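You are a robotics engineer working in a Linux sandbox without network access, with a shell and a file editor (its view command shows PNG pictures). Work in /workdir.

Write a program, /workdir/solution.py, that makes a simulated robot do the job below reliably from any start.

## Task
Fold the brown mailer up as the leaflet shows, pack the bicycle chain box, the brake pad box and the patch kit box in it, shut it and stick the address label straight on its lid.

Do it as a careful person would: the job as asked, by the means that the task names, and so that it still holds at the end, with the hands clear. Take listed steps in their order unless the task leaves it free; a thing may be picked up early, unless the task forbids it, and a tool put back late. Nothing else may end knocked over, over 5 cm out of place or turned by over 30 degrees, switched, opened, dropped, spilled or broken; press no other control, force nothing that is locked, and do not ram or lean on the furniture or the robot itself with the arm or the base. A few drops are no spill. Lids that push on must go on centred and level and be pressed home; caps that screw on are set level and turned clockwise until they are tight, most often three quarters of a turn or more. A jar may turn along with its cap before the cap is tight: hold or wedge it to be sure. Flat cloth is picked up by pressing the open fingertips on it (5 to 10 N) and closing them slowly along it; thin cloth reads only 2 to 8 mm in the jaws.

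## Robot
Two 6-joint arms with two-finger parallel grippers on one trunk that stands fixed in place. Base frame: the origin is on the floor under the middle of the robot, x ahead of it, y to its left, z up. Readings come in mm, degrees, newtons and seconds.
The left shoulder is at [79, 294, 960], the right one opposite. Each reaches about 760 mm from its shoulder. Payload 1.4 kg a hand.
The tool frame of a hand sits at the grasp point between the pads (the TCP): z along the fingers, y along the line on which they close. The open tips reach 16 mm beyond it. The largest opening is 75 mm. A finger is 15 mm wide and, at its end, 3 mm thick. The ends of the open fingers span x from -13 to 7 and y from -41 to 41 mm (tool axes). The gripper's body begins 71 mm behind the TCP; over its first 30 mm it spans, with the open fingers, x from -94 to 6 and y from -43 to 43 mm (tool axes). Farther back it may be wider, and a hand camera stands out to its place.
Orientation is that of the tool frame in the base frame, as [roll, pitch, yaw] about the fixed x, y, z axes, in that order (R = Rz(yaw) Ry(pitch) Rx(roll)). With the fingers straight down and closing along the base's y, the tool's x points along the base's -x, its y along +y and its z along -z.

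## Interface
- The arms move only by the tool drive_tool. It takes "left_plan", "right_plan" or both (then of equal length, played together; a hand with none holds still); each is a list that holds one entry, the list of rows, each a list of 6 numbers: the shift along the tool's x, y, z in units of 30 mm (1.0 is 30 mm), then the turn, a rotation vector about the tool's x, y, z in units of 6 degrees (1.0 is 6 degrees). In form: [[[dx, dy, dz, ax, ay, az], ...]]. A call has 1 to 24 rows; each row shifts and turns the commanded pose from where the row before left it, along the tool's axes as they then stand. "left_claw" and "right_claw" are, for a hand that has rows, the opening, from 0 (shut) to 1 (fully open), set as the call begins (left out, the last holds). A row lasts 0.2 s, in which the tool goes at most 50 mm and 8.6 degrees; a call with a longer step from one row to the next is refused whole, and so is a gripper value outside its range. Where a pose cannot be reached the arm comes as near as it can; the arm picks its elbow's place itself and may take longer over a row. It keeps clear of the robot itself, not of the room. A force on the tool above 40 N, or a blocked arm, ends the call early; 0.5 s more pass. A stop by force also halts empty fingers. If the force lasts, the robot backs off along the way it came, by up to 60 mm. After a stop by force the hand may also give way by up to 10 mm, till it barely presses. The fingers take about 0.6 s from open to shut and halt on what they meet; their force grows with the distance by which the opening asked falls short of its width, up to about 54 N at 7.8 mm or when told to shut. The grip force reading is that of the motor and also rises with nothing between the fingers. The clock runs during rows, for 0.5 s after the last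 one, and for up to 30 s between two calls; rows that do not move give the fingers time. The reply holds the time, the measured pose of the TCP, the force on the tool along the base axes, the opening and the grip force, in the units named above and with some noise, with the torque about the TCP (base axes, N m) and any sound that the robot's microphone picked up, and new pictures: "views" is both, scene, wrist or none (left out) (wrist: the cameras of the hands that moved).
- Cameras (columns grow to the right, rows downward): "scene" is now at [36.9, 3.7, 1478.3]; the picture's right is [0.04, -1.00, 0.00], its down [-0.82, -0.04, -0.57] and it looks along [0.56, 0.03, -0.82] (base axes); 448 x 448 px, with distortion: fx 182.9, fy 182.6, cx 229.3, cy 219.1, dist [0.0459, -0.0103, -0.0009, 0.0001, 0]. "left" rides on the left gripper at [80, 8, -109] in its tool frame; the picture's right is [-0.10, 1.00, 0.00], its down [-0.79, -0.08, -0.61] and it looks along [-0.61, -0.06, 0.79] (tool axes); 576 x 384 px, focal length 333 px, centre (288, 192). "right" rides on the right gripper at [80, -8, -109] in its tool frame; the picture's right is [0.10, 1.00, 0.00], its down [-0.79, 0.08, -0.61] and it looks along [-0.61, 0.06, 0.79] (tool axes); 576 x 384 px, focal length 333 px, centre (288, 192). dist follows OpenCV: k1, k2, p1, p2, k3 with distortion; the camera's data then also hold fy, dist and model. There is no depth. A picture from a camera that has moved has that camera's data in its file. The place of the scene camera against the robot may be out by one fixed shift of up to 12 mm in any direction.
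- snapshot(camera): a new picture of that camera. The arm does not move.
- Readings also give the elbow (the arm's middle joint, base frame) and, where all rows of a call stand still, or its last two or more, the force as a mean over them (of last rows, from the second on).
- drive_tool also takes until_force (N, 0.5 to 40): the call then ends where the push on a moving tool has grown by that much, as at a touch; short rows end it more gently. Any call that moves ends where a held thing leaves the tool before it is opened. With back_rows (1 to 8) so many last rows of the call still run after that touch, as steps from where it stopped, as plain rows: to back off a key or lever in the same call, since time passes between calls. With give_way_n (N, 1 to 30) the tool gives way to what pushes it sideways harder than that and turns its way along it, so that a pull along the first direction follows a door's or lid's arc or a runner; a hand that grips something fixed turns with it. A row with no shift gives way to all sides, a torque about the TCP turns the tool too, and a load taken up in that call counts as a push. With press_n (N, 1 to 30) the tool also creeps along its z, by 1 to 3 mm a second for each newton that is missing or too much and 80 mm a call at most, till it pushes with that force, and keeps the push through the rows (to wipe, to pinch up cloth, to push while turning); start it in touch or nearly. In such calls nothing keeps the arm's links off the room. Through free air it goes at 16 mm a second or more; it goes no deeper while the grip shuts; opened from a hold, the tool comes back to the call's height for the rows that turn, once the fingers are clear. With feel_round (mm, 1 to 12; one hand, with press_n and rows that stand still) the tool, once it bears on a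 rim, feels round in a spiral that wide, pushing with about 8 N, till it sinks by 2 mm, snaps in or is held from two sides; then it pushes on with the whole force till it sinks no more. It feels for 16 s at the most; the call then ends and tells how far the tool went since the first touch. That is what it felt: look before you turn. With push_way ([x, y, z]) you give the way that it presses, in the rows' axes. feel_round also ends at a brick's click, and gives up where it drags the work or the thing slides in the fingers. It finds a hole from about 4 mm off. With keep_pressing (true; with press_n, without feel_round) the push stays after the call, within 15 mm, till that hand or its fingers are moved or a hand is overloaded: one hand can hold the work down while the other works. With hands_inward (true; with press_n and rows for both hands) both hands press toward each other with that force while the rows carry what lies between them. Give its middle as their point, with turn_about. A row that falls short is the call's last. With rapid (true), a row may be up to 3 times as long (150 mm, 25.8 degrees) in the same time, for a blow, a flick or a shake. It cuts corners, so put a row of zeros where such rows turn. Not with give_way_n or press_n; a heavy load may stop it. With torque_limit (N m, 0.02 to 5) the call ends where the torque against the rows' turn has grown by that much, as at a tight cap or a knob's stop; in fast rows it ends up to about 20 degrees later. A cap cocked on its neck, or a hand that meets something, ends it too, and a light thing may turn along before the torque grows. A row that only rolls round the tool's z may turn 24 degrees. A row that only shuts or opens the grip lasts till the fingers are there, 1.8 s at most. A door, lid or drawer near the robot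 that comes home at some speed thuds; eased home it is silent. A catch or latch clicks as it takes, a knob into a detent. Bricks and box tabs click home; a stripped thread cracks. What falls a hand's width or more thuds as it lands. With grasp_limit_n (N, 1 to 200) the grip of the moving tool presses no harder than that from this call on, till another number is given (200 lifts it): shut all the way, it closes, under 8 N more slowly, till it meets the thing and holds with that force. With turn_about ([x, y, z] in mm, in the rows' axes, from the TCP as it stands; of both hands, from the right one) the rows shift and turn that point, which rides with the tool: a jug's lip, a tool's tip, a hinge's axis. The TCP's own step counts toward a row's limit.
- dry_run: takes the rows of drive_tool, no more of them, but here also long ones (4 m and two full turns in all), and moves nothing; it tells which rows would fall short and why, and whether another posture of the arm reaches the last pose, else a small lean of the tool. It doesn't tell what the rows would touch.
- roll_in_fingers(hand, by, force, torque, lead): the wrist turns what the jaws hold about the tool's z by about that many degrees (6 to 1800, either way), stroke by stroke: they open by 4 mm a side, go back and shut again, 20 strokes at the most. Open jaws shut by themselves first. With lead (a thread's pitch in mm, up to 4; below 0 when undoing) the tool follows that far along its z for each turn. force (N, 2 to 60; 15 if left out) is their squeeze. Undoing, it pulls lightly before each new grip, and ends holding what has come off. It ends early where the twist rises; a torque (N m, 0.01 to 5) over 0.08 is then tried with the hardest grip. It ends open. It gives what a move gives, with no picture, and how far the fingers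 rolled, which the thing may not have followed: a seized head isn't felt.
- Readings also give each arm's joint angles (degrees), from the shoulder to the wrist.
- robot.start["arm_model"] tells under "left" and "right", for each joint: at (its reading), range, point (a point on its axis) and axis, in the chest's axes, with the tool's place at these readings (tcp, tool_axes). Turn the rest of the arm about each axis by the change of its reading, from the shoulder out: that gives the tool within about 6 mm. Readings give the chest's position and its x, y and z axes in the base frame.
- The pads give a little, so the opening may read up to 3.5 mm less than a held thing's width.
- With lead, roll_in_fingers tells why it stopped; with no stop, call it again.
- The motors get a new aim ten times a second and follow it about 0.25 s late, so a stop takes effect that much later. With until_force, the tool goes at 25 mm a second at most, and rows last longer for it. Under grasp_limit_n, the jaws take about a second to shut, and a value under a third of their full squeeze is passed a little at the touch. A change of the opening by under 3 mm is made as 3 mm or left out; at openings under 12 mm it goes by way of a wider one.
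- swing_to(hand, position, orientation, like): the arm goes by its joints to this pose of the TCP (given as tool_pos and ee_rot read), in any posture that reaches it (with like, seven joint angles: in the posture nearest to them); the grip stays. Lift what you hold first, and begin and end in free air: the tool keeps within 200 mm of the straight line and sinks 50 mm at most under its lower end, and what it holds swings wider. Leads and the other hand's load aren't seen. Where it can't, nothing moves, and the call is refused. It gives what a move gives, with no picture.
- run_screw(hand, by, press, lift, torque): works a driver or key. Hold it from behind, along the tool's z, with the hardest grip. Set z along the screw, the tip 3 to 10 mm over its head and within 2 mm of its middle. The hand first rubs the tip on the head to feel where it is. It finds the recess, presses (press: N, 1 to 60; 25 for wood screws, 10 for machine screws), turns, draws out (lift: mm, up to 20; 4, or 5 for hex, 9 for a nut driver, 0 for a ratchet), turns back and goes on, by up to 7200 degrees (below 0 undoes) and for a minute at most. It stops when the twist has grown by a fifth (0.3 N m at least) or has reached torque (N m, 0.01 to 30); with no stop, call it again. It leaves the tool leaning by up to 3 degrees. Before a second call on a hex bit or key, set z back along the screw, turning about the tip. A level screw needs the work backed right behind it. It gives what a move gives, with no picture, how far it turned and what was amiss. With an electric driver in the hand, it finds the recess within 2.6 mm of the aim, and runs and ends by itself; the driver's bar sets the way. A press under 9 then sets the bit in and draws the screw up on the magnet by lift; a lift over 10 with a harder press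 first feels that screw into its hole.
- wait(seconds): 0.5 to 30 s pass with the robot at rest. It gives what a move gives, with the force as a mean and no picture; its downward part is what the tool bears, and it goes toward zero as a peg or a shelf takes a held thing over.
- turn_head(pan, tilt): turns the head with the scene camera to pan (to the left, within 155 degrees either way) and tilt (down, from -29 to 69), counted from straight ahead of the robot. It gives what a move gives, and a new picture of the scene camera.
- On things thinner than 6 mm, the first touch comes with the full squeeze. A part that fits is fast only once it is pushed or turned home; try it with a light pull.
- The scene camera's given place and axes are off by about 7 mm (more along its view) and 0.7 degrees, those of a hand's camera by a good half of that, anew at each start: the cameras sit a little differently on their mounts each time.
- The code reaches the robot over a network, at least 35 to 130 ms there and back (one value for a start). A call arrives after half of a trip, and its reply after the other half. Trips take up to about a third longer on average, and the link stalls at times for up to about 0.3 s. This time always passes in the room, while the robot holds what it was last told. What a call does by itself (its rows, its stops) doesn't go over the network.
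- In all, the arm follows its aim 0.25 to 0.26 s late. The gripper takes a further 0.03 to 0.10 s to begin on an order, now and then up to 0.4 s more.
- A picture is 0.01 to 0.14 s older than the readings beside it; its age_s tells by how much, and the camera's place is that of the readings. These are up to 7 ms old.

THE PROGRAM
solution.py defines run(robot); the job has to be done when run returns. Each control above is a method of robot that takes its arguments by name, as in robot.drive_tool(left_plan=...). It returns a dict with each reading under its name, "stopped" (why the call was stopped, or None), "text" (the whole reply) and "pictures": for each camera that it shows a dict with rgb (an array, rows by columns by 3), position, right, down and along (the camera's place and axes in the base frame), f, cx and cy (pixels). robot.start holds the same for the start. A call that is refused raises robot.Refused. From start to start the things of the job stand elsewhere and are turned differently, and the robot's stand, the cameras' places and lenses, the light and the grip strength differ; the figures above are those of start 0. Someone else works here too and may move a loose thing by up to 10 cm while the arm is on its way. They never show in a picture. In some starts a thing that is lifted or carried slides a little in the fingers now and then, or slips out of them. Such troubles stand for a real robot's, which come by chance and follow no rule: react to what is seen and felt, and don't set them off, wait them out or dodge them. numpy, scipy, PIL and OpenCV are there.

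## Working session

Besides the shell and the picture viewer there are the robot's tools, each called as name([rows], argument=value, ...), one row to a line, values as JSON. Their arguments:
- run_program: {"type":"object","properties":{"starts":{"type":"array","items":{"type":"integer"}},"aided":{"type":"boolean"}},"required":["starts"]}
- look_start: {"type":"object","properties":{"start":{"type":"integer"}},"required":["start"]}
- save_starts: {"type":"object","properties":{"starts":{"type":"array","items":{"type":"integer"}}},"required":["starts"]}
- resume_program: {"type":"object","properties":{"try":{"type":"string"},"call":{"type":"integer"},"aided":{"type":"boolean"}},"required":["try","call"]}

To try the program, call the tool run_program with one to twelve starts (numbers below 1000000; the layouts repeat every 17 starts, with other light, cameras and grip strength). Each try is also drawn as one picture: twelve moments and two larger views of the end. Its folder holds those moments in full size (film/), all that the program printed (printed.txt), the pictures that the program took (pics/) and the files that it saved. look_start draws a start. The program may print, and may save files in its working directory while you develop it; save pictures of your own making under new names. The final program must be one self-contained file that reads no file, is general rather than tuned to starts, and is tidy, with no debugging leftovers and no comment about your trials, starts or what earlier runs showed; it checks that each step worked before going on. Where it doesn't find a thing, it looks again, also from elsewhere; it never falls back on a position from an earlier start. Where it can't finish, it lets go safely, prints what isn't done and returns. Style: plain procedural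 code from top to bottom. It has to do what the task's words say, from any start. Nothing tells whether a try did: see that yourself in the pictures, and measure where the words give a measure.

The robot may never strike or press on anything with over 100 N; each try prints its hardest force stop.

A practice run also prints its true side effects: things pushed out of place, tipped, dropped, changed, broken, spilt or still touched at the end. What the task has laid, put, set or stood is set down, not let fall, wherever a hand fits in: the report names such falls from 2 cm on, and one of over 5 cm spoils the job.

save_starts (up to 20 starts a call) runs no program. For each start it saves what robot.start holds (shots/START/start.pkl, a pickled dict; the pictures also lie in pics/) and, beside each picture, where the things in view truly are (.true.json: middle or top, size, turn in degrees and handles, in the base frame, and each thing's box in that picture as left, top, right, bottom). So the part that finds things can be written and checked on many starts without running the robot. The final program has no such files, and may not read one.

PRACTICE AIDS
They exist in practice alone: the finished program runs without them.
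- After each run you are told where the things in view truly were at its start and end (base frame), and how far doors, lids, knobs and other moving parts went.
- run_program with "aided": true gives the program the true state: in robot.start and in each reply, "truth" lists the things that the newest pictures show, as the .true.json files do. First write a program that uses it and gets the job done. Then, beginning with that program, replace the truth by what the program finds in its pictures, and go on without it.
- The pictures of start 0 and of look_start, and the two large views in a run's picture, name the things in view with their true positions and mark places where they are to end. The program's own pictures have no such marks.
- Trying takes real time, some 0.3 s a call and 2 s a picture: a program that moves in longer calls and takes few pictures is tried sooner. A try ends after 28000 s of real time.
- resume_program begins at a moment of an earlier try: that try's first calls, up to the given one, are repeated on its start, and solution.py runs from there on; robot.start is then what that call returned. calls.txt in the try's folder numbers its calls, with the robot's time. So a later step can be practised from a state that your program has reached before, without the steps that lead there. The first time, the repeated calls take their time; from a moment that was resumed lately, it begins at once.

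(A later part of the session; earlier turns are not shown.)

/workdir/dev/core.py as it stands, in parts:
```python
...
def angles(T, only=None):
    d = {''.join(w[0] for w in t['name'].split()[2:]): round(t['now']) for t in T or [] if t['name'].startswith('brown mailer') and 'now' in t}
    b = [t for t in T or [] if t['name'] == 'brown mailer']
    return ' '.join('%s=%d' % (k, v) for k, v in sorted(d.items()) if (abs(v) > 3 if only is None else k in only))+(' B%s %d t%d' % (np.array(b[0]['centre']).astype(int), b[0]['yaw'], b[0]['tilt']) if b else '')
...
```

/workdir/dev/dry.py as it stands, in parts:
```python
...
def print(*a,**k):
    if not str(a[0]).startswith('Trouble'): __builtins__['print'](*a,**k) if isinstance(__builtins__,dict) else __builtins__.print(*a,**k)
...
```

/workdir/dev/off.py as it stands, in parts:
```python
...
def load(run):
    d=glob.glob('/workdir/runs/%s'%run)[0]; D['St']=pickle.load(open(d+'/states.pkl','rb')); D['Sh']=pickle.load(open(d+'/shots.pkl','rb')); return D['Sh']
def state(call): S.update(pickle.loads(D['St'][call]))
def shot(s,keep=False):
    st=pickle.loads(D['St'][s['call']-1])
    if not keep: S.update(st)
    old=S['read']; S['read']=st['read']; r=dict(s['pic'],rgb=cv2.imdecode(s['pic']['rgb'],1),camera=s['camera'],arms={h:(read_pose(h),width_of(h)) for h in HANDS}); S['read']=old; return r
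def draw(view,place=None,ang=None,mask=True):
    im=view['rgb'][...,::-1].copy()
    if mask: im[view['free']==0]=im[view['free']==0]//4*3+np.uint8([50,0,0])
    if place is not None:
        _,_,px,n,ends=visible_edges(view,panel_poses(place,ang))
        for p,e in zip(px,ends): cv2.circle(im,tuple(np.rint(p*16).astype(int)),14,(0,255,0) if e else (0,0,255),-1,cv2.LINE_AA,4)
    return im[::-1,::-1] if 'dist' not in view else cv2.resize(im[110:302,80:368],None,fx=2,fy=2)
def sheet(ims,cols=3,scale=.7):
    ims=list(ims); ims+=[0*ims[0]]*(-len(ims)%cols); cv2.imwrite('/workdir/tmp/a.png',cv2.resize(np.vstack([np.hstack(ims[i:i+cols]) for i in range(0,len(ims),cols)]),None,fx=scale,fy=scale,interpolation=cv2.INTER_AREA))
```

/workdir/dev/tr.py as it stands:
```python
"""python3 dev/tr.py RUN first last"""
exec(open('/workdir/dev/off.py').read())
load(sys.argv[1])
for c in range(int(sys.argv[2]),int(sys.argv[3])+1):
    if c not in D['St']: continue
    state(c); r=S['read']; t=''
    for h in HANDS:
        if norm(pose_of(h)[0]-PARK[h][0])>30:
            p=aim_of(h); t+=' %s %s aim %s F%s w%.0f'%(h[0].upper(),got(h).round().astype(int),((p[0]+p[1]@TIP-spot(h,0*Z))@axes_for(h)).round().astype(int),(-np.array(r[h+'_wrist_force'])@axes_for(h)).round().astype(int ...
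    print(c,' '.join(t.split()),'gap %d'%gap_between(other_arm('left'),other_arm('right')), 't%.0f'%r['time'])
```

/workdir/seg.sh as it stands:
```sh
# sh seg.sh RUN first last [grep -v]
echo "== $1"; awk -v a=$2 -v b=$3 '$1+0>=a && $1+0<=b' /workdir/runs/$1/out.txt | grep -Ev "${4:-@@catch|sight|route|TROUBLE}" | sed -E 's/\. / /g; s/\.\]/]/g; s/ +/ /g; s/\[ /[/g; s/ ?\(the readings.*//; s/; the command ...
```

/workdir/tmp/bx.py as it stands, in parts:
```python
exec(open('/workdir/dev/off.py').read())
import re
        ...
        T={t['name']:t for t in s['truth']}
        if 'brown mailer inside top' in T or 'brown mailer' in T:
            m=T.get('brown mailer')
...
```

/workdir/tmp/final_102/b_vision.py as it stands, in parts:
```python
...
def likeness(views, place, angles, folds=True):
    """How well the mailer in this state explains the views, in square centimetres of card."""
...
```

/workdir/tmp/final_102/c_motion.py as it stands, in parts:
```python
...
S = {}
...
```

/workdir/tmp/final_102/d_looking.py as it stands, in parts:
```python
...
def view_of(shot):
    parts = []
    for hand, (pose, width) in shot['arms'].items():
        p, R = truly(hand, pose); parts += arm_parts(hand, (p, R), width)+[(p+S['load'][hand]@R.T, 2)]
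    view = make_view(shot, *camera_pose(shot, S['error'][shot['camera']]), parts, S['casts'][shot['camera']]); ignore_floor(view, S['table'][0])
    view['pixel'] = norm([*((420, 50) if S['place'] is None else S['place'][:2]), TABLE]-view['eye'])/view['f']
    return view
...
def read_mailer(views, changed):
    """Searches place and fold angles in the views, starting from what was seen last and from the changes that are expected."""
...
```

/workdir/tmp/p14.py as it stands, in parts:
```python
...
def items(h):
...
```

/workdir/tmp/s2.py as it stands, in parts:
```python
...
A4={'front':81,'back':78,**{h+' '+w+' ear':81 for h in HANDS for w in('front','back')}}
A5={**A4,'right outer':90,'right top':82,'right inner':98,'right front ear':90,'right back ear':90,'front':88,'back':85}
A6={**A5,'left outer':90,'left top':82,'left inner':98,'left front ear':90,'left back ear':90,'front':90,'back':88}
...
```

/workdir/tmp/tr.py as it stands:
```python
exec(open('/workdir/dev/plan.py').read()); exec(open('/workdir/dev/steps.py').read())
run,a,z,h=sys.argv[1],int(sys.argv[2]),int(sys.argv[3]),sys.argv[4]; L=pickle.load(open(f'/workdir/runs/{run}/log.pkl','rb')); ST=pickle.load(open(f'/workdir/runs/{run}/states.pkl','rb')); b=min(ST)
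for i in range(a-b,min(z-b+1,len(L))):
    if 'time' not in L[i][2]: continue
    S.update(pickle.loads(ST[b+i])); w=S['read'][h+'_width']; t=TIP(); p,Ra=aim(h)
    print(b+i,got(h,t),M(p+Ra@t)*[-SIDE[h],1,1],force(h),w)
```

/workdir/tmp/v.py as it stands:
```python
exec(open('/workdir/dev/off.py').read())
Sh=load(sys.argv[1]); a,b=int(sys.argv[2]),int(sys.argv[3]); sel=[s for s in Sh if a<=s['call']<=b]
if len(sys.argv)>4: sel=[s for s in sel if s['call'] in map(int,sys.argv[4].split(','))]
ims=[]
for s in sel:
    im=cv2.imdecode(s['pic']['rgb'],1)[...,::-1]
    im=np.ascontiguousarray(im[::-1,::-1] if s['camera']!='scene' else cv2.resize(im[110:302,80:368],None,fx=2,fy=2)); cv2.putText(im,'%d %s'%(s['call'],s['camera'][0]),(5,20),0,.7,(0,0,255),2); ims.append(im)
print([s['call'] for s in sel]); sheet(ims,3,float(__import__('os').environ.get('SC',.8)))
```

```bash
cd /workdir && W=170 sh seg.sh 102_start312 250 475 'route|sight|@@catch'; cat final/f_sides.py
```

```text
== 102_start312
253 look 0.94 at [379 42 -67] err [-3.6 -2.1 -0.2] rbe+7 | fw=46 bw=51
253 STEP folding the back wall 
265 @bent l [88 -8 31] [-5 2 -13] w2 153.1 bw=142 llw=-10 lbe=-21 B[-21 -18 -3] t8
277 look 0.96 at [408 75 -89] err [-1.5 -2.3 -0.2] lbe+5 rbe+5 rwt+5 | fw=45 bw=83 lbe=-6 rbe=-6
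277 STEP folding the front wall 
282 @@gain r [-18 -125 55] [0 0 -0] w0 0.18 6.0 
297 @front r [-46 -8 29] [-6 11 -11] w0 rfe=-29 fw=149 lfe=-29 B[2 0 0] t0
309 look 0.95 at [410 76 -89] err [-0.5 -2.3 0.1] lbe+5 rbe+4 rwt+6 | fw=88 bw=82 lfe=-15 lbe=-6 rfe=-15 rbe=-6
309 STEP folding the right ears 
318 @@start r [136 82 33] [-2 4 -1] w0 
320 @@mid r [68 18 21] [-1 1 -1] w0 
323 @ear r [54 23 17] [-1 2 -0] w0 rbe=141 bw=76 B[2 -1 1] t0
332 @@start r [118 -85 14] [-0 1 -2] w0 
334 @@mid r [73 -13 10] [-2 1 -1] w0 
337 @ear r [60 -20 17] [-1 0 -2] w0 rbe=80 rfe=137 fw=83 B[2 -1 0] t0
349 look 0.92 at [409 76 -89] err [-0.9 -1.6 0.2] lbe+4 rwt+10 | fw=83 bw=76 lfe=-15 lbe=-6 rfe=78 rbe=80
349 STEP folding the left ears 
356 @@start l [137 82 27] [-1 -0 -2] w0 
358 @@mid l [68 20 26] [-2 -0 -2] w0 
361 @ear l [56 24 17] [0 1 -1] w0 lbe=143 B[2 -1 0] t0
370 @@start l [115 -89 12] [0 -1 -1] w0 
372 @@mid l [70 -14 14] [-1 0 1] w0 
374 @ear l [61 -20 20] [-1 -3 3] w0 lfe=135 lbe=82 B[2 -1 0] t0
386 look 0.92 at [409 77 -89] err [-1.1 -1 0.4] rwt+13 | fw=83 bw=74 lfe=76 lbe=82 rfe=78 rbe=80
386 STEP folding the right side wall 
400 @caught r [181 -31 42] [-3 4 -1] w50 rwt=6 B[2 1 0] t0
410 @under r [196 4 3] [-1 0 0] w40 riw=3 rwt=8 B[2 2 0] t0
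413 @in r [145 5 6] [-2 1 -1] w40 riw=9 rwt=17 row=11 B[2 2 0] t0
417 @creased r [150 -5 8] [-4 2 -10] w18 riw=15 rwt=76 row=0 B[2 3 0] t0
427 look 0.79 at [404 69 -88] err [-6.3 -10.3 1.4] rfe+6 rbe+5 | fw=83 bw=74 lfe=76 lbe=82 rfe=78 rbe=80 rwt~76 riw~15
429 @@gain r [186 -49 80] [-0 -0 -1] w75 0.36 6.0 
444 @up r [87 -0 55] [-5 3 -1] w64 riw=18 rwt=70 row=42 fw=81 B[1 5 1] t0
448 @rolled r [72 1 46] [-5 6 -7] w56 riw=101 rwt=8 row=61 rfe=82 B[1 6 1] t0
452 @@gain l [98 -5 87] [1 1 1] w65 6.1 24.7 
455 @leaving r [79 -6 45] [0 0 2] w75 riw=59 row=46 rfe=78 B[-5 6 0] t0
456 TROUBLE the mailer is not where it was seen 
470 look 0.91 at [400 84 -89] err [-4.4 -2.3 -0.4] row-4 rwt+54 riw-53 | fw=80 bw=74 lfe=76 lbe=81 rfe=78 rbe=80 row=38 rwt=15 riw=59
470 STEP folding the right side wall 
475 @@gain r [163 -48 85] [-1 -1 -0] w74 0.56 37.9 
#: The side walls: outer wall, top strip and inner wall, whose tab locks in a slot of the floor
ROLL = ((89, 78, 36), (89, 95, 35), (89, 112, 35), (89, 126, 36), (89, 138, 39), (89, 149, 42), (90, 158, 42))
LEVERING = ((6, 3, 0), (11, 4, .1), (13.5, 6, .3), (16, 8, .55), (18, 10, .8), (20, 11, 1), (22, 12, 1.2))
def side_angles(hand): return [S['angles'][hand+' '+part] for part in ('outer', 'top', 'inner')]
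def expect_side(hand, *angles): expect(dict(zip([hand+' '+part for part in ('outer', 'top', 'inner')], angles)))
def creased(hand): return sum(side_angles(hand)[1:]) > 38
def looks_shut(hand):
    outer, top, inner = side_angles(hand)
    return outer > 82 and top+inner > 155
def lock_in(hand):
    S['locked'].add(hand); expect_side(hand, 90, 88, 92); expect({hand+' front ear': 90, hand+' back ear': 90})
def catch_side(hand, force=6.):
    """Lifts the flat flap's edge by friction, so that it stays far enough off the table for a fingertip."""
    R = side_hand(hand, 6.5, 32); tip = finger(hand, R, 50, X)+5*X; pivot = np.array([147, -18, 0.])
    def ray(a): return rising('side', a)
    def arc(a, r): return put(hand, pivot+r*ray(a), R, tip)
    def push(a, r, load): return pushing(hand, arc(a, r), way(hand, load), tip)
    def polar():
        x, _, z = got(hand, tip)-pivot
        return atan(z, x), math.hypot(x, z)
    travel(hand, moved(arc(0, 67), 40*Z), 50); sight(hand)
    go(hand, moved(arc(0, 67), 6*Z), push(0, 67, -2*Z), step=8, rest=1)
    go(hand, push(0, 59, -X-2*Z), push(0, 59, -.6*force*X-2*Z), step=6, rest=1)
    go(hand, push(0, polar()[1], -force*X-2*Z), step=6, rest=1)
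    for nudge in range(12):
        a, r = polar(); LOG('@@catch', hand, tip, a, r); harder = 1+.08*max(0, nudge-4)
        if a > 40: break
        go(hand, push(max(a, 0)+(9 if a < 5 else 13 if a < 20 else 10), r, harder*(-force*ray(a+3)+min(2.4, .7+a/22)*ray(a+90))), step=5)
    LOG('@caught', hand, tip); pause(1.5)
    go(hand, push(a-10, r, -.7*force*ray(a-10)), push(a-20, r, -.4*force*ray(a-20)), arc(a-27, r), arc(a-32, r+20), put(hand, (235, -18, 60), R, tip), step=7)
    expect_side(hand, 0, 6, 6)
def edge_of(hand):
    """Where the side flap's free edge is."""
    outer, top, inner = side_angles(hand)
    return CREASES['side']+55.2*rising('side', outer)+6.7*rising('side', outer+top)+53.5*rising('side', outer+top+inner)
def forking(hand, x, z, out, width, down=0.):
    """The outer fingertip of the parted jaws at this place by the side flap, bearing down with this force."""
    R = side_hand(hand, out); tip = finger(hand, R, width, X)
    return pushing(hand, put(hand, (x, 6, z), R, tip), way(hand, (-.3*down, 0, -down)), tip)
def crease_side(hand):
    """Takes the flap between the parted fingers and turns them upright. One fingertip holds the outer wall down, so the top crease bends."""
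    x, _, z = edge_of(hand); width = float(np.clip(.74*z-.67*(x-144)+22, 40, 75)); inside = forking(hand, 146, 6, 48, width)
    travel(hand, forking(hand, 215, 45, 40, width), width); sight(hand); go(hand, forking(hand, 215, 14, 46, width), step=12); settle(hand, forking(hand, 214, 9, 46, width)); offset = sag(hand)*[1, 1, .6]
    go(hand, *[moved(forking(hand, x, 5, 47, width), offset) for x in (211, 190)], step=6, rest=1); LOG('@under', hand, finger(hand, aim_of(hand)[1], width, X))
    track(hand, forking(hand, 168, 6, 48, width), inside, step=7, limit=7); arrive(hand, inside, 2, 2, limit=7); LOG('@in', hand, finger(hand, aim_of(hand)[1], width, X))
    for width in np.arange(18, width-5, 11)[::-1]: track(hand, forking(hand, 146, 6, 48, width), claw=width, limit=7)
    go(hand, *[forking(hand, 146, 5, out, 18, down) for out, down in ((36, 3), (22, 5), (8, 7), (-8, 7))], step=6, twist=4, rest=2); LOG('@creased', hand, finger(hand, aim_of(hand)[1], width, X)); pause(2)
    go(hand, *[forking(hand, 147, 5, out, 18, down) for out, down in ((6, 5), (22, 3), (36, 0))], step=8, twist=5); grip(hand, 45, 2); withdraw(hand, 80)
    look({hand+' outer': 0, hand+' top': 54, hand+' inner': 6}, (hand,))
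def raise_side(hand):
    """Lifts the outer wall with one finger of the open hand, the flap swinging past the other."""
    def under(r, a, width=75):
        R = side_hand(hand, np.interp(a, [14, 72], [50, 58])-(75-width)/3)
        return put(hand, CREASES['side']+r*rising('side', a), R, finger(hand, R, width, X))
    first = max(3, side_angles(hand)[0]-22); start = under(72 if first < 10 else 50, first)
    travel(hand, backed(start, 75), 75); sight(hand); go(hand, start, step=12, rest=1)
    if first < 10: track(hand, under(60, 3), under(51, 5), limit=8); arrive(hand, under(51, 5), 2, 2, limit=8)
    track(hand, *[under(r, a) for r, a in ((48.5, 14), (47.5, 26), (46, 42), (43.5, 58)) if a > first], step=7, limit=10)
    track(hand, under(41, 72), under(41, 83), limit=8); arrive(hand, under(41, 83), 2, 2, limit=8)
    track(hand, under(40, 84, 62), claw=62, rest=1, limit=8); LOG('@up', hand)
def rolling(hand, outer, fold, depth):
    """The pose and opening with one fingertip on the outer wall and one on the inner, depth mm past the top."""
    outside = CREASES['side']+38*rising('side', outer)+3.2*rising('side', outer-90)
    inside = CREASES['side']+55.2*rising('side', outer)+6.7*rising('side', outer+fold/2)+depth*rising('side', outer+fold)+3.2*rising('side', outer+fold-90)
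    outside[2] = min(outside[2], inside[2]); span = inside-outside; width = norm(span)-3.4; R = side_hand(hand, atan(span[2], -span[0]), 40)
    return put(hand, outside+3*Y, R, finger(hand, R, width, X)), width
def roll_side(hand, stages):
    for stage in stages:
        pose, width = rolling(hand, *stage); track(hand, pose, claw=width, rest=1, limit=9)
    LOG('@rolled', hand); require(tip_of(hand)[2] < (pose[0]+pose[1]@TIP)[2]+12, 'the fingers are caught on top of the side wall')
def ear_top(hand, wall):
    """The middle of a folded ear's upper edge."""
    upright = np.clip(S['angles'][wall], 55, 90); fold = S['angles'][hand+' '+wall+' ear']
    return CREASES[wall]+86.5*X+48.7*rising(wall, upright)+25*(cos(fold)*X+sin(fold)*rising(wall, upright+90))
def draw_walls(hand):
    """Presses on both ears of this side and closes the jaws a little, which draws the front and back walls upright."""
    R = leaning(hand, 90, 15, 1); front, back = ear_top(hand, 'front'), ear_top(hand, 'back'); x, y, _ = (front+back)/2; first = float(np.clip(back[1]-front[1], 62, 75))
    def on_ears(inward, y, z, force=0, pull=0): return pushing(hand, put(hand, (x-inward, y, z), R), way(hand, -force*(Z+.07*X)-pull*Y))
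    relax(OTHER[hand]); release(hand, 65)
    for aside in (0, 5, -5):
        go(hand, on_ears(-8, y, 85), claw=first, rest=1); sight(hand, 3); go(hand, on_ears(aside, y, 70), rest=1); settle(hand, on_ears(aside, y, 66)); offset = sag(hand)*[1, 1, 0]
        go(hand, moved(on_ears(aside, y, 55), offset), moved(on_ears(aside+2, y, 54, 18), offset), step=7, rest=1); LOG('@@ears', hand, y, first)
        if got(hand)[2] > 42: break
        relax(hand); go(hand, moved(aim_of(hand), (80-got(hand)[2])*Z), step=12)
    require(got(hand)[2] > 42, 'the fingers missed the ears')
    for share in (.4, .75, 1): go(hand, moved(on_ears(aside+2+8*share, y*(1-share), 54-4*share, 18), offset), claw=first+(46-first)*share, rest=1)
    for pull in (1.5, 3, 4.5, 6, 7.5):
        if got(hand)[1] > 1.5: go(hand, moved(on_ears(aside+10, 0, 50, 18, pull), offset), step=5, rest=1); LOG('@@pulled', hand, pull)
    S['held'][hand] = pose_of(hand); LOG('@drawn', hand)
def levering(hand, lean, force, torque):
    """The parted jaws over a double wall, leaning inward, bearing down and twisting further."""
    R = side_hand(hand, -lean, 40); tip = finger(hand, R, 16, -X)
    return pushing(hand, put(hand, (min(79, 72.5+lean/2), 5, 27), R, tip), -force*Z, tip, torque*cross(Z, way(hand, -X)))
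def lock_side(hand):
    """Leans the jaws inward over the double wall. One fingertip then presses the inner wall out and rolls it down until its tab clicks in."""
    holder = OTHER[hand]; clicks = S['clicks']
    def stop_holding(): relax(holder); S['held'].pop(holder); withdraw(holder, 80); park(holder)
    if holder in S['locked']: relax(hand); stop_holding()
    go(hand, levering(hand, 0, 0, 0), claw=16, step=4, rest=3); LOG('@closed', hand)
    if holder in S['held']: stop_holding()
    for _ in range(3):
        for stage in LEVERING:
            go(hand, levering(hand, *stage), step=4, twist=2, rest=2); LOG('@@lever', hand, stage[0], S['read'][hand+'_gripper_force'])
            if S['clicks'] > clicks: return lock_in(hand)
            if S['read'][hand+'_gripper_force'] > 44: break
        go(hand, levering(hand, 12, 4, 0), levering(hand, 2, 1, 0), step=5, twist=3, rest=1); LOG('@unlevered', hand)
def leave_side(hand):
    """Takes the fingers off a side wall. One that is not locked springs open between them."""
    relax(hand); grip(hand, 32 if hand in S['locked'] else 75, 4); LOG('@leaving', hand); withdraw(hand, 65)
    if hand not in S['locked']: expect_side(hand, 65, 65, 70)
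def straddle(hand):
    """Lowers the parted fingers over a double wall that stands shut but is not locked."""
    pose = rolling(hand, 90, 178, 41)[0]
    travel(hand, backed(pose, 85), 34); sight(hand); go(hand, backed(pose, 66)); settle(hand, backed(pose, 66)); go(hand, pose, step=10, rest=1)
def crease_top(hand):
    for _ in range(3):
        if creased(hand): return
        if edge_of(hand)[2] < 24: catch_side(hand)
        crease_side(hand)
    require(creased(hand), 'the top of the side wall did not bend')
def roll_in(hand, standing):
    """Brings a side wall up and over its ears, unless it stands so already, and locks it."""
    holder = OTHER[hand]
    if standing: straddle(hand)
    else: raise_side(hand); roll_side(hand, ROLL[:3]); expect_side(hand, 90, 74, 34)
    if holder in S['locked']: go(holder, pushing(holder, S['held'][holder], -11*Z), step=10)
    else: draw_walls(holder)
    if not standing: roll_side(hand, ROLL[3:])
    expect_side(hand, 90, 75, 100); lock_side(hand)
def fold_side(hand):
    """A side wall counts as locked when its tab has clicked, or when it stands shut after being locked twice."""
    holder = OTHER[hand]; bring_to(S['stages']['work'], 25, 7); standing = looks_shut(hand); hold_floor(holder); crease_top(hand)
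    try: roll_in(hand, standing)
    finally: leave_side(hand)
    park(hand); look()
    if standing and looks_shut(hand): lock_in(hand)
    if hand in S['locked']: seat_side(hand)
def seat_side(hand):
    """Presses on a double wall's top, the fingertips' width across it, so that its tab goes fully home."""
    def above(z): return put(hand, (85, -6, z), leaning(hand, 90, 5, 3))
    travel(hand, above(85), 0); sight(hand); go(hand, above(68), rest=1); settle(hand, above(66)); offset = sag(hand)*[1, 1, 0]; go(hand, moved(above(60), offset), step=6)
    for force in (6, 12, 18):
        if got(hand)[2] > 51: go(hand, moved(pushing(hand, above(57), -force*Z), offset), step=6, rest=2)
    LOG('@seated', hand); relax(hand); go(hand, moved(aim_of(hand), 45*Z), step=10); park(hand)
```

```bash
cd /workdir && SC=.75 python3 tmp/v.py 102_start312 410 456; python3 dev/tr.py 102_start312 428 447 | cut -c1-140; grep -h -B1 -A3 "@creased" runs/102_start3{00,01,02,05,07,09,10,14}/out.txt | grep "look " | sed -E 's/\|.*//; s/at \[[^]]*\]//; s/ +/ /g' | tr '\n' ';'
```

```text
[410, 413, 417, 424, 426, 429, 444, 448, 452, 455]
428 L [ 34 -16 1] aim [ 90 -81 -55] F[ 1 0 -22] w0 R [186 -49 80] aim [181 -45 74] F[ 0 0 -1] w75 gap 144 t848
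429 L [ 34 -16 1] aim [ 90 -81 -55] F[ 1 0 -22] w0 R [186 -49 80] aim [181 -45 74] F[ 0 0 -1] w75 gap 144 t848
430 L [ 34 -16 1] aim [ 90 -81 -55] F[ 1 0 -22] w0 R [141 -9 37] aim [135 0 35] F[ 0 0 -1] w75 gap 106 t851
431 L [ 33 -16 1] aim [ 90 -81 -55] F[ 1 0 -22] w0 R [123 -1 35] aim [117 8 33] F[-1 1 -1] w75 gap 92 t852
432 L [ 34 -16 1] aim [ 90 -81 -55] F[ 1 -1 -21] w0 R [117 0 33] aim [108 8 35] F[-1 2 1] w75 gap 87 t852
433 L [ 34 -16 1] aim [ 90 -81 -55] F[ -1 0 -22] w0 R [116 1 33] aim [105 8 37] F[-1 -1 2] w75 gap 85 t853
434 L [ 34 -16 1] aim [ 90 -81 -55] F[ -1 0 -21] w0 R [115 1 33] aim [104 8 41] F[-1 0 1] w75 gap 85 t854
435 L [ 34 -16 1] aim [ 90 -81 -55] F[ 1 -1 -22] w0 R [114 1 38] aim [99 7 51] F[-2 0 2] w75 gap 81 t855
436 L [ 34 -16 1] aim [ 90 -81 -55] F[ 0 0 -22] w0 R [110 1 50] aim [92 5 66] F[-2 -3 3] w75 gap 74 t857
437 L [ 34 -16 1] aim [ 90 -81 -55] F[ -1 0 -22] w0 R [106 1 61] aim [82 3 80] F[-6 0 0] w75 gap 68 t858
438 L [ 34 -16 1] aim [ 90 -81 -55] F[ -2 -1 -24] w0 R [80 1 87] aim [66 -1 90] F[-3 0 -2] w75 gap 47 t859
439 L [ 34 -16 1] aim [ 90 -81 -55] F[ -1 0 -22] w0 R [73 1 89] aim [67 -1 76] F[-3 2 -4] w74 gap 43 t860
440 L [ 34 -16 1] aim [ 90 -81 -55] F[ -1 -1 -22] w0 R [73 -1 71] aim [66 -3 63] F[-2 1 -3] w75 gap 37 t861
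441 L [ 34 -16 1] aim [ 90 -81 -55] F[ 0 0 -24] w0 R [73 -1 71] aim [66 -1 67] F[-2 0 0] w75 gap 37 t862
442 L [ 34 -16 1] aim [ 90 -81 -55] F[ -1 0 -22] w0 R [74 -1 71] aim [66 0 71] F[-2 0 0] w75 gap 38 t863
443 L [ 37 -15 1] aim [ 90 -81 -55] F[ -1 0 -23] w0 R [87 0 55] aim [65 2 68] F[-5 3 -1] w64 gap 57 t864
444 L [ 37 -15 1] aim [ 90 -81 -55] F[ -1 0 -23] w0 R [87 0 55] aim [65 2 68] F[-5 3 -1] w64 gap 57 t864
445 L [ 37 -15 1] aim [ 90 -81 -55] F[ -1 -1 -20] w0 R [77 1 54] aim [46 6 69] F[-11 6 -9] w56 gap 47 t866
446 L [ 37 -15 1] aim [ 90 -81 -55] F[ -1 1 -23] w0 R [69 1 54] aim [50 7 57] F[-5 3 -5] w56 gap 34 t867
447 L [ 37 -15 1] aim [ 90 -81 -55] F[ -1 1 -22] w0 R [72 1 46] aim [50 11 45] F[-5 6 -7] w56 gap 22 t868
365 look 0.93 err [-0.8 6.7 0.7] ;486 look 0.93 err [-1.4 8. 1. ] ;316 look 0.94 err [ 4.9 -1.9 -0.5] ;440 look 0.94 err [ 3.4 -0.7 -0.3] ;376 look 0.95 err [-3.5 0. 0.7] ;496 look 0.93 err [-4.3 1.7 -0.2] ;373 look 0.90 err [4.8 1.9 0.4] lwt+5 ;492 look 0.96 err [5.1 3.9 0.5] fw-4 ;394 look 0.91 err [-4.5 -0. 0.6] ;511 look 0.95 err [-3.9 1.6 0.1] fw-4 ;345 look 0.89 err [-3.2 -0.4 0.4] riw-4 ;518 look 0.93 err [-2.7 -0.9 0.5] ;329 look 0.96 err [-3.3 0.9 0.4] ;451 look 0.95 err [-4.7 1.4 -0.3] ;340 look 0.94 err [6.6 1. 0.2] ;461 look 0.95 err [6.2 1.8 0.5] fw-4 ;
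```

View /workdir/tmp/a.png

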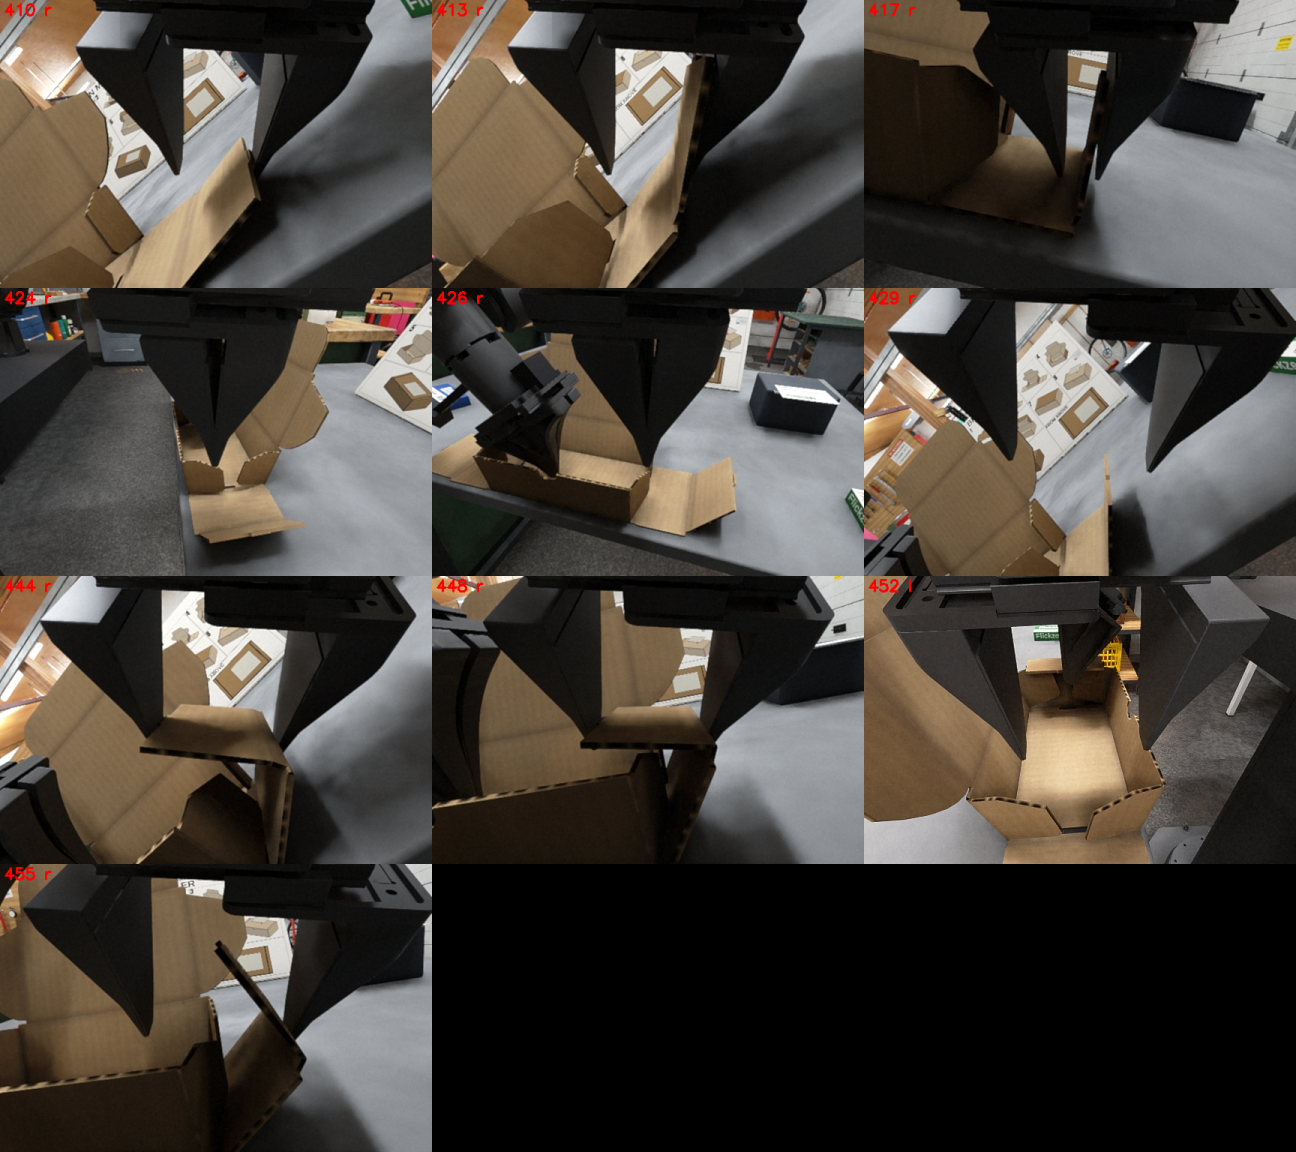

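```bash
cd /workdir && sed -n '/^def likeness/,$p' final/b_vision.py | head -75
```

```text
def likeness(views, place, angles, folds=True):
    """How well the mailer in this state explains the views, in square centimetres of card."""
    poses = panel_poses(place, angles); total = 0.
    for view in views:
        total += cv2.sumElems(view['card']*silhouette(view, poses))[0]*view['pixel']**2/100
        if folds and 'dist' not in view:
            _, _, pixels, normals, ends = visible_edges(view, poses); strength = edge_strength(view, pixels, normals, ends, 1.5)[1].max(1, initial=0)
            total += .6*(np.minimum(strength, 1)-.45).sum()
    return total
def search_place(views, place, angles, steps):
    """Climbs to the place at which the mailer's silhouette fits best."""
    place = np.array(place, float); best = likeness(views, place, angles, False)
    for step in steps:
        for _ in range(6):
            trials = [place+sign*step*way for way in (X, Y, .4*Z) for sign in (-1, 1)]; scores = [likeness(views, trial, angles, False) for trial in trials]
            if max(scores) <= best: break
            best = max(scores); place = trials[np.argmax(scores)]
    return place
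def search_angles(views, place, angles, expected, names, offsets):
    """Tries each named fold at the offsets from its angle and keeps the best, leaning to what is expected."""
    angles = dict(angles)
    for name in names:
        low, high = (0, 50) if name == 'floor' else (-30, 125); trials = [angles[name]]+[a for a in angles[name]+offsets if low <= a <= high]
        scores = [likeness(views, place, {**angles, name: a})-min(2.5, ((a-expected[name])/15)**2) for a in trials]
        angles[name] = trials[np.argmax(scores)]
    return angles
def fit_mailer(views, start, mean, covariance, spans):
    """Refines a state on the edges in the views. It holds the place, the fold angles and a change of each camera's pose.

    Returns the state, its covariance, the share of the visible outline that was found, and that outline's number of samples."""
    x = np.array(start, float); prior = np.linalg.inv(covariance)
    def misses(x):
        poses = panel_poses(x[:3], dict(zip(NAMES, x[3:20])))
        return np.concatenate([((project(nudged(view, change), carried(poses, panels, flat))-targets)*normals).sum(1) for view, change, (panels, flat, targets, normals) in zip(views, x[20:].reshape(-1, 6), matches)])
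    for span in spans:
        poses = panel_poses(x[:3], dict(zip(NAMES, x[3:20]))); matches = []; weights = []; outline = []
        for view, change in zip(views, x[20:].reshape(-1, 6)):
            panels, flat, pixels, normals, ends = visible_edges(nudged(view, change), poses); wide = 'dist' in view
            offsets, strength = edge_strength(view, pixels, normals, ends, max(2, span//2) if wide else span)
            best = (strength*(1-.4*(offsets/span)**2)).argmax(1); peak = strength[np.arange(len(best)), best]
            near = np.maximum(strength-.6*peak[:, None], 0)*(abs(offsets-offsets[best, None]) <= 1.5); offset = near@offsets/(near.sum(1)+1e-9)
            found = (peak > (.3 if wide else .45)) & (ends | (not wide))
            matches.append((panels[found], flat[found], (pixels+normals*offset[:, None])[found], normals[found]))
            weights.append(np.where(ends, .5, .15)[found]); outline.append((found & (abs(offset) < 2))[ends])
        miss = misses(x); slopes = np.stack([(misses(x+.01*e)-miss)/.01 for e in np.eye(len(x))], 1); step = 0*x
        for _ in range(6):
            weight = np.concatenate(weights)/(1+((miss+slopes@step)/(span/4))**2)
            covariance = np.linalg.inv(slopes.T@(slopes*weight[:, None])+prior); step = -covariance@(slopes.T@(weight*miss)+prior@(x-mean))
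        x = x+step
    outline = np.concatenate(outline)
    return x, covariance, outline.sum()/(len(outline)+5), len(outline)
def tip_corners(width): return np.array([[7.3, s*(width/2+2.2), 10.] for s in (-1, 1)])
def find_tips(picture, hand, width):
    """The pixels of the two fingertips' outer corners in a hand's own picture, or None."""
    grey = picture['rgb'].astype(np.float32).mean(2); eye, R = CAMERA_MOUNT[hand]; corners = []
    for side, (u, v) in zip((-1, 1), project(dict(picture, R=R, eye=eye), tip_corners(width)).astype(int)):
        window = cv2.resize(grey[v-30:v+50, u-45:u+45], None, fx=4, fy=4); light = np.median(window[:40]); dark = np.percentile(window[240:], 10)
        blobs = cv2.connectedComponents(cv2.morphologyEx((window < (light+dark)/2).astype(np.uint8), cv2.MORPH_OPEN, np.ones((9, 9))))[1]
        number = np.bincount(blobs[-1][blobs[-1] > 0], minlength=2).argmax(); finger = blobs == number; top = (finger.sum(1) >= 10).argmax()
        row = np.nonzero(finger[min(top+12, 319)])[0]
        if light < dark+60 or number == 0 or not 20 <= top <= 250 or not 18 < len(row) < 62: return None
        column = row[0] if side < 0 else row[-1]+1
        corners.append([u-45.5+column/4, v-30.5+(top+12)/4])
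    return np.array(corners)
def grid(xs, ys, z): return np.stack([*np.meshgrid(xs, ys, indexing='ij'), np.full((len(xs), len(ys)), z)], -1)
def table_edges(view):
    """x of the table's front edge and y of its right and left edges, from the scene view. Beyond all three it is darker."""
    xs = np.arange(150, 460, 2.); shade = sample(view['shade'], project(view, grid(xs, np.arange(-200, 260, 10.), TABLE)))
    front = xs[4:-4][np.median(shade[8:]-shade[:-8], 1).argmax()]
    ys = np.arange(-640, 700, 4.); pixels = project(view, grid(front+np.arange(20, 690, 10.), ys, TABLE)); shade = sample(view['shade'], pixels)
    free = sample(view['open'], pixels, 0); free = free[:, 5:]*free[:, :-5]; steps = ((shade[:, 5:]-shade[:, :-5]).clip(-1, 1)*free).sum(0)/(free.sum(0)+5); rising, falling = steps[:-238], -steps[238:]
    right = ys[(np.minimum(rising, falling)+.2*(rising+falling)).argmax()]+10
    return np.array([front, right, right+950])
def tint(view, channel):
    """How much one colour stands out from the other two, from 0 to 1."""
```

```bash
cd /workdir && cat > tmp/s11.py <<'E'
exec(open('/workdir/dev/off.py').read())
def replay(run,calls,exp,at):
    Sh=load(run); shots=[shot(s) for s in Sh if s['call'] in calls]; state(at); T=[s for s in Sh if s['call']==calls[-1]][0]
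    tp=[t for t in T['truth'] if t['name']=='brown mailer'][0]; print('true',tp['centre'],tp['yaw'],{k:round(v) for k,v in T['known'].items() if abs(v)>3}); print('before',S['place'],{k:round(v) for k,v in S['angles'].items() if abs(v)>3})
    return shots
real=observe
def observe(views,place,angles,*a,**k):
    print(' start',place,{k:round(v) for k,v in angles.items() if abs(v)>3},round(likeness(views,place,angles),1)); return real(views,place,angles,*a,**k)
shots=replay('102_start312',[424,426],0,420); views=[view_of(s) for s in shots]
print(read_mailer(views,{'right outer':0,'right top':54,'right inner':6}),S['place'],{k:round(v) for k,v in S['angles'].items() if abs(v)>3},likeness(views,S['place'],S['angles']))
ims=[draw(v,S['place'],S['angles']) for v in views]+[np.uint8((v['card']*100+128).clip(0,255))[::-1,::-1,None].repeat(3,2) for v in views]
Sh=load('102_start302'); cs=[s['call'] for s in Sh if 884<=s['call']<=893]; print(cs)
shots=replay('102_start302',cs,0,cs[0]-2); views=[view_of(s) for s in shots]; ang=dict(S['angles'])
print(read_mailer(views,{}),S['place'],{k:round(v) for k,v in S['angles'].items() if abs(v)>3},likeness(views,S['place'],S['angles']),likeness(views,S['place'],{**ang,'lid':46}))
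ims+=[draw(v,S['place'],S['angles']) for v in views]
sheet([cv2.resize(np.ascontiguousarray(i),(576,384)) for i in ims],2,.9)
E
python3 tmp/s11.py
```

```text
true [410.0, 79.0, 751.0] -89.0 {'riw': 15, 'rwt': 76, 'rbe': 80, 'rfe': 78, 'bw': 74, 'fw': 83, 'lfe': 76, 'lbe': 82}
before [406.9  75.1 -88.5] {'front': 81, 'back': 74, 'left front ear': 78, 'left back ear': 81, 'left inner': 4, 'right front ear': 76, 'right back ear': 78, 'right top': 4, 'right inner': 4}
 start [404.9  70.1 -88.5] {'front': 81, 'back': 74, 'left front ear': 78, 'left back ear': 81, 'left inner': 4, 'right front ear': 76, 'right back ear': 78, 'right outer': -4, 'right top': 54, 'right inner': 6} 530.3
0.7901785714285714 [403.7  68.7 -87.6] {'front': 84, 'back': 78, 'lid': -5, 'left front ear': 78, 'left back ear': 81, 'left top': -3, 'right front ear': 84, 'right back ear': 85, 'right wing': 4, 'right outer': -5, 'right top': 53, 'right inner': 7} 549.25214
[889, 892]
true [425.0, 59.0, 751.0] -95.0 {'fw': 90, 'rfe': 89, 'lfe': 89, 'row': 90, 'low': 90, 'rwt': 85, 'lwt': 95, 'riw': 94, 'liw': 85, 'bw': 91, 'rbe': 89, 'lbe': 89, 'rlw': 97, 'l': 46, 'tf': 46, 'llw': 98}
before [395.2  92.1 -98.8] {'front': 89, 'back': 92, 'lid': 41, 'tuck': 46, 'left front ear': 90, 'left back ear': 90, 'left wing': 94, 'left outer': 90, 'left top': 88, 'left inner': 92, 'right front ear': 90, 'right back ear': 90, 'right wing': 95, 'right outer': 90, 'right top': 88, 'right inner': 92}
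 start [423.2  60.1 -95.2] {'front': 89, 'back': 92, 'lid': 121, 'tuck': 54, 'left front ear': 90, 'left back ear': 90, 'left wing': 106, 'left outer': 90, 'left top': 88, 'left inner': 92, 'right front ear': 90, 'right back ear': 90, 'right wing': 99, 'right outer': 90, 'right top': 88, 'right inner': 92} 497.3
0.9314079422382672 [421.9  59.6 -94.9] {'front': 89, 'back': 91, 'lid': 120, 'tuck': 60, 'left front ear': 90, 'left back ear': 90, 'left wing': 105, 'left outer': 90, 'left top': 88, 'left inner': 92, 'right front ear': 90, 'right back ear': 90, 'right wing': 97, 'right outer': 90, 'right top': 88, 'right inner': 92} 494.9656 513.663
```

View /workdir/tmp/a.png

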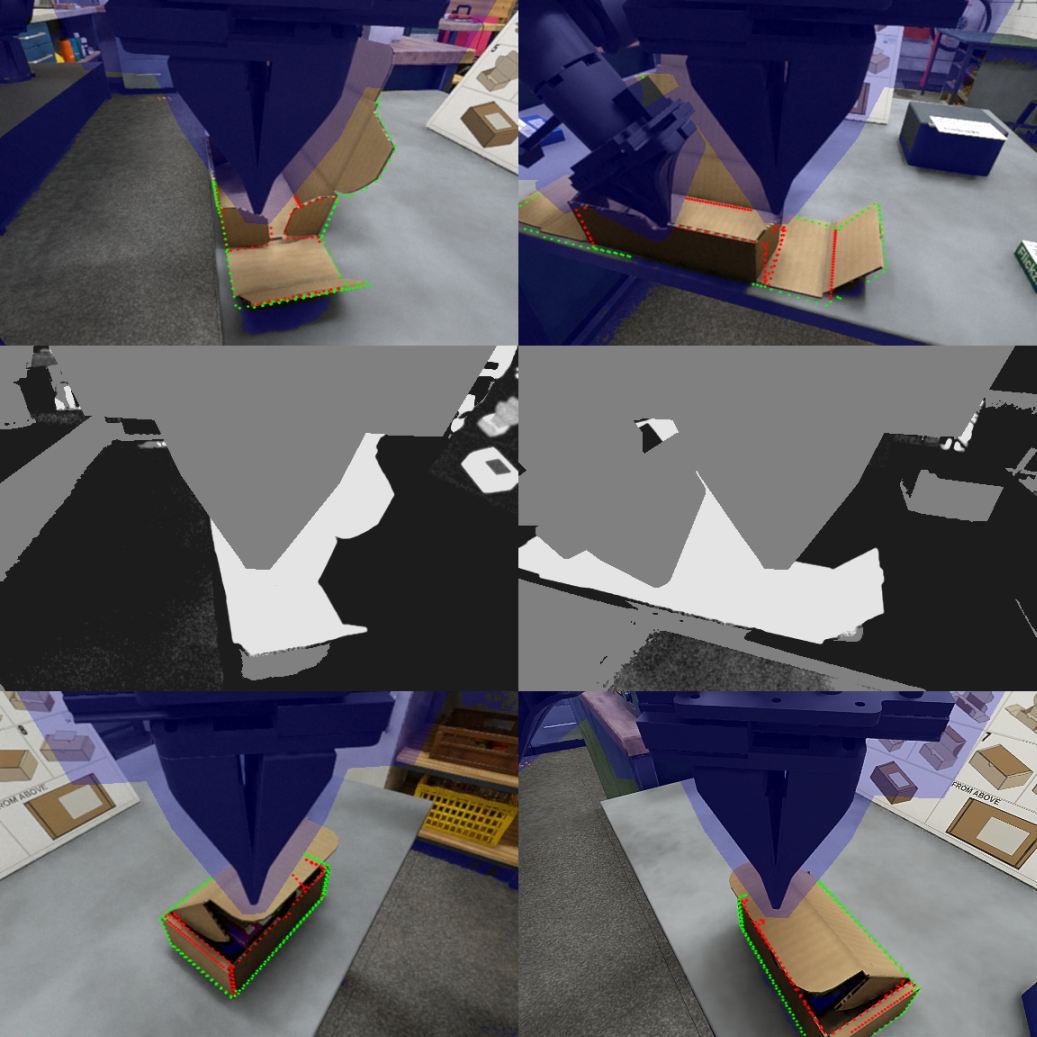

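```bash
cd /workdir && for p in "102_start300 872 946" "102_start301 848 919" "102_start314 825 893"; do W=90 sh seg.sh $p | sed 's/@shut r//; s/ t0//; s/w 1 (right hand): the held thing left the tool/HELD/' | tr '\n' ';'; echo; done; SC=.6 python3 tmp/v.py 102_start300 884 920
```

```text
== 102_start300;872 look 0.97 at [409 85 -92] err [-0.5 7.8 1.2] lwt-6 liw+7 | fw=89 bw~89 l=42 tf=66 lfe=;872 STEP shutting the lid ;881 @on top l [89 -14 52] [1 -0 -18] w0 B[0 1 0];890  [8 -28 115] [0 -1 -0] w59 l=44 B[1 0 0];893  [8 -26 111] [-0 1 0] w55 tf=74 B[1 0 0];897  [8 -23 107] [-3 3 0] w51 l=55 tf=76 B[1 0 0];901  [6 -22 104] [1 2 -2] w47 l=63 B[1 0 0];906  [7 -27 86] [0 4 -1] w35 l=78 B[5 1 3];909  [7 -27 83] [-0 4 -3] w35 l=80 tf=72 B[5 1 3];913  [8 -27 80] [-2 4 -2] w35 l=82 tf=68 B[5 1 3];917  [13 -33 68] [-1 1 -1] w35 tf=65 B[5 1 3];921  [10 -33 69] [-1 2 -1] w32 tf=69 B[5 1 3];927  [7 -55 68] [1 -1 -0] w72 l=78 tf=66 B[5 1 3];930  [7 -59 61] [0 -1 -1] w72 l=82 B[5 1 3];934  [7 -59 58] [-2 1 -4] w72 l=84 tf=57 B[5 1 3];946 look 0.95 at [412 85 -89] err [-0.6 6.8 1.2] lwt-6 liw+7 | fw=90 bw~90 l=52 tf=52 lfe=;946 STEP shutting the lid ;
== 102_start301;848 look 0.97 at [407 85 -94] err [4.3 -0.4 -0.1] llw+8 lwt-6 liw+7 rlw+8 | fw=90 bw=91 l=;848 STEP shutting the lid ;857 @on top l [91 -14 55] [0 1 -18] w0 B[0 0 0];865  [8 -35 73] [1 0 -0] w50 l=72 B[0 0 1];867  [8 -36 73] [-0 1 -2] w50 B[0 0 1];871  [8 -35 71] [-0 2 -2] w47 B[0 0 1];875  [8 -35 70] [1 3 -1] w47 B[0 0 1];880  [6 -22 92] [1 1 0] w35 l=58 tf=108 B[2 0 3];884  [8 -26 83] [0 1 -2] w35 l=65 tf=104 B[2 0 3];886  [8 -27 80] [-2 5 -2] w35 l=68 B[2 0 3];890  [10 -30 73] [-0 0 -1] w34 l=75 tf=101 B[2 0 3];893  [10 -32 71] [0 -0 -1] w33 l=78 tf=99 B[2 0 3];899  [8 -53 66] [1 -1 -0] w71 B[2 0 3];903  [6 -58 64] [0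 -1 -1] w71 l=80 B[2 0 3];907  [6 -60 57] [0 -1 -3] w71 l=85 tf=94 B[2 0 3];919 look 0.96 at [409 85 -92] err [4.2 -0.3 -0.3] llw+10 lwt-6 liw+7 rlw+24 | fw=89 bw=91 ;919 STEP sticking the label on ;
== 102_start314;825 look 0.96 at [395 97 -96] err [6.4 0.3 0.4] lwt-6 liw+5 | fw=90 bw~89 l=52 tf=43 lfe=8;825 STEP shutting the lid ;834 @on top l [90 -14 54] [0 0 -20] w0 B[0 0 0];843  [8 -38 105] [-0 -0 1] w63 l=56 B[1 -1 0];846  [8 -37 101] [-0 -0 -0] w59 l=60 tf=49 B[1 -1 0];850  [8 -33 94] [-1 3 0] w54 l=65 tf=63 B[1 -1 0];853  [8 -29 91] [-1 5 -1] w47 tf=84 B[1 -1 0];858  [9 -20 91] [-1 1 -2] w36 l=73 tf=53 B[19 1 12];861  [6 -27 82] [-0 0 -0] w36 l=75 B[19 1 12];863  [7 -31 79] [-3 1 -0] w36 B[19 1 12];865  [8 -31 76] [-4 3 -1] w36 B[19 1 12];868  [6 -32 72] [-1 1 -1] w32 l=79 tf=47 B[19 1 12];874  [9 -55 67] [1 -1 -0] w71 B[19 1 12];877  [7 -60 61] [-0 -0 -1] w71 l=83 B[19 1 12];881  [7 -60 57] [-1 1 -3] w71 l=86 tf=43 B[19 1 12];893 look 0.96 at [415 100 -84] err [7.8 0.9 0.4] lwt-6 liw+6 | fw=90 bw~91 l=53 tf=38 lfe=;893 STEP shutting the lid ;
[890, 893, 897, 901, 906, 909, 913, 917]
```

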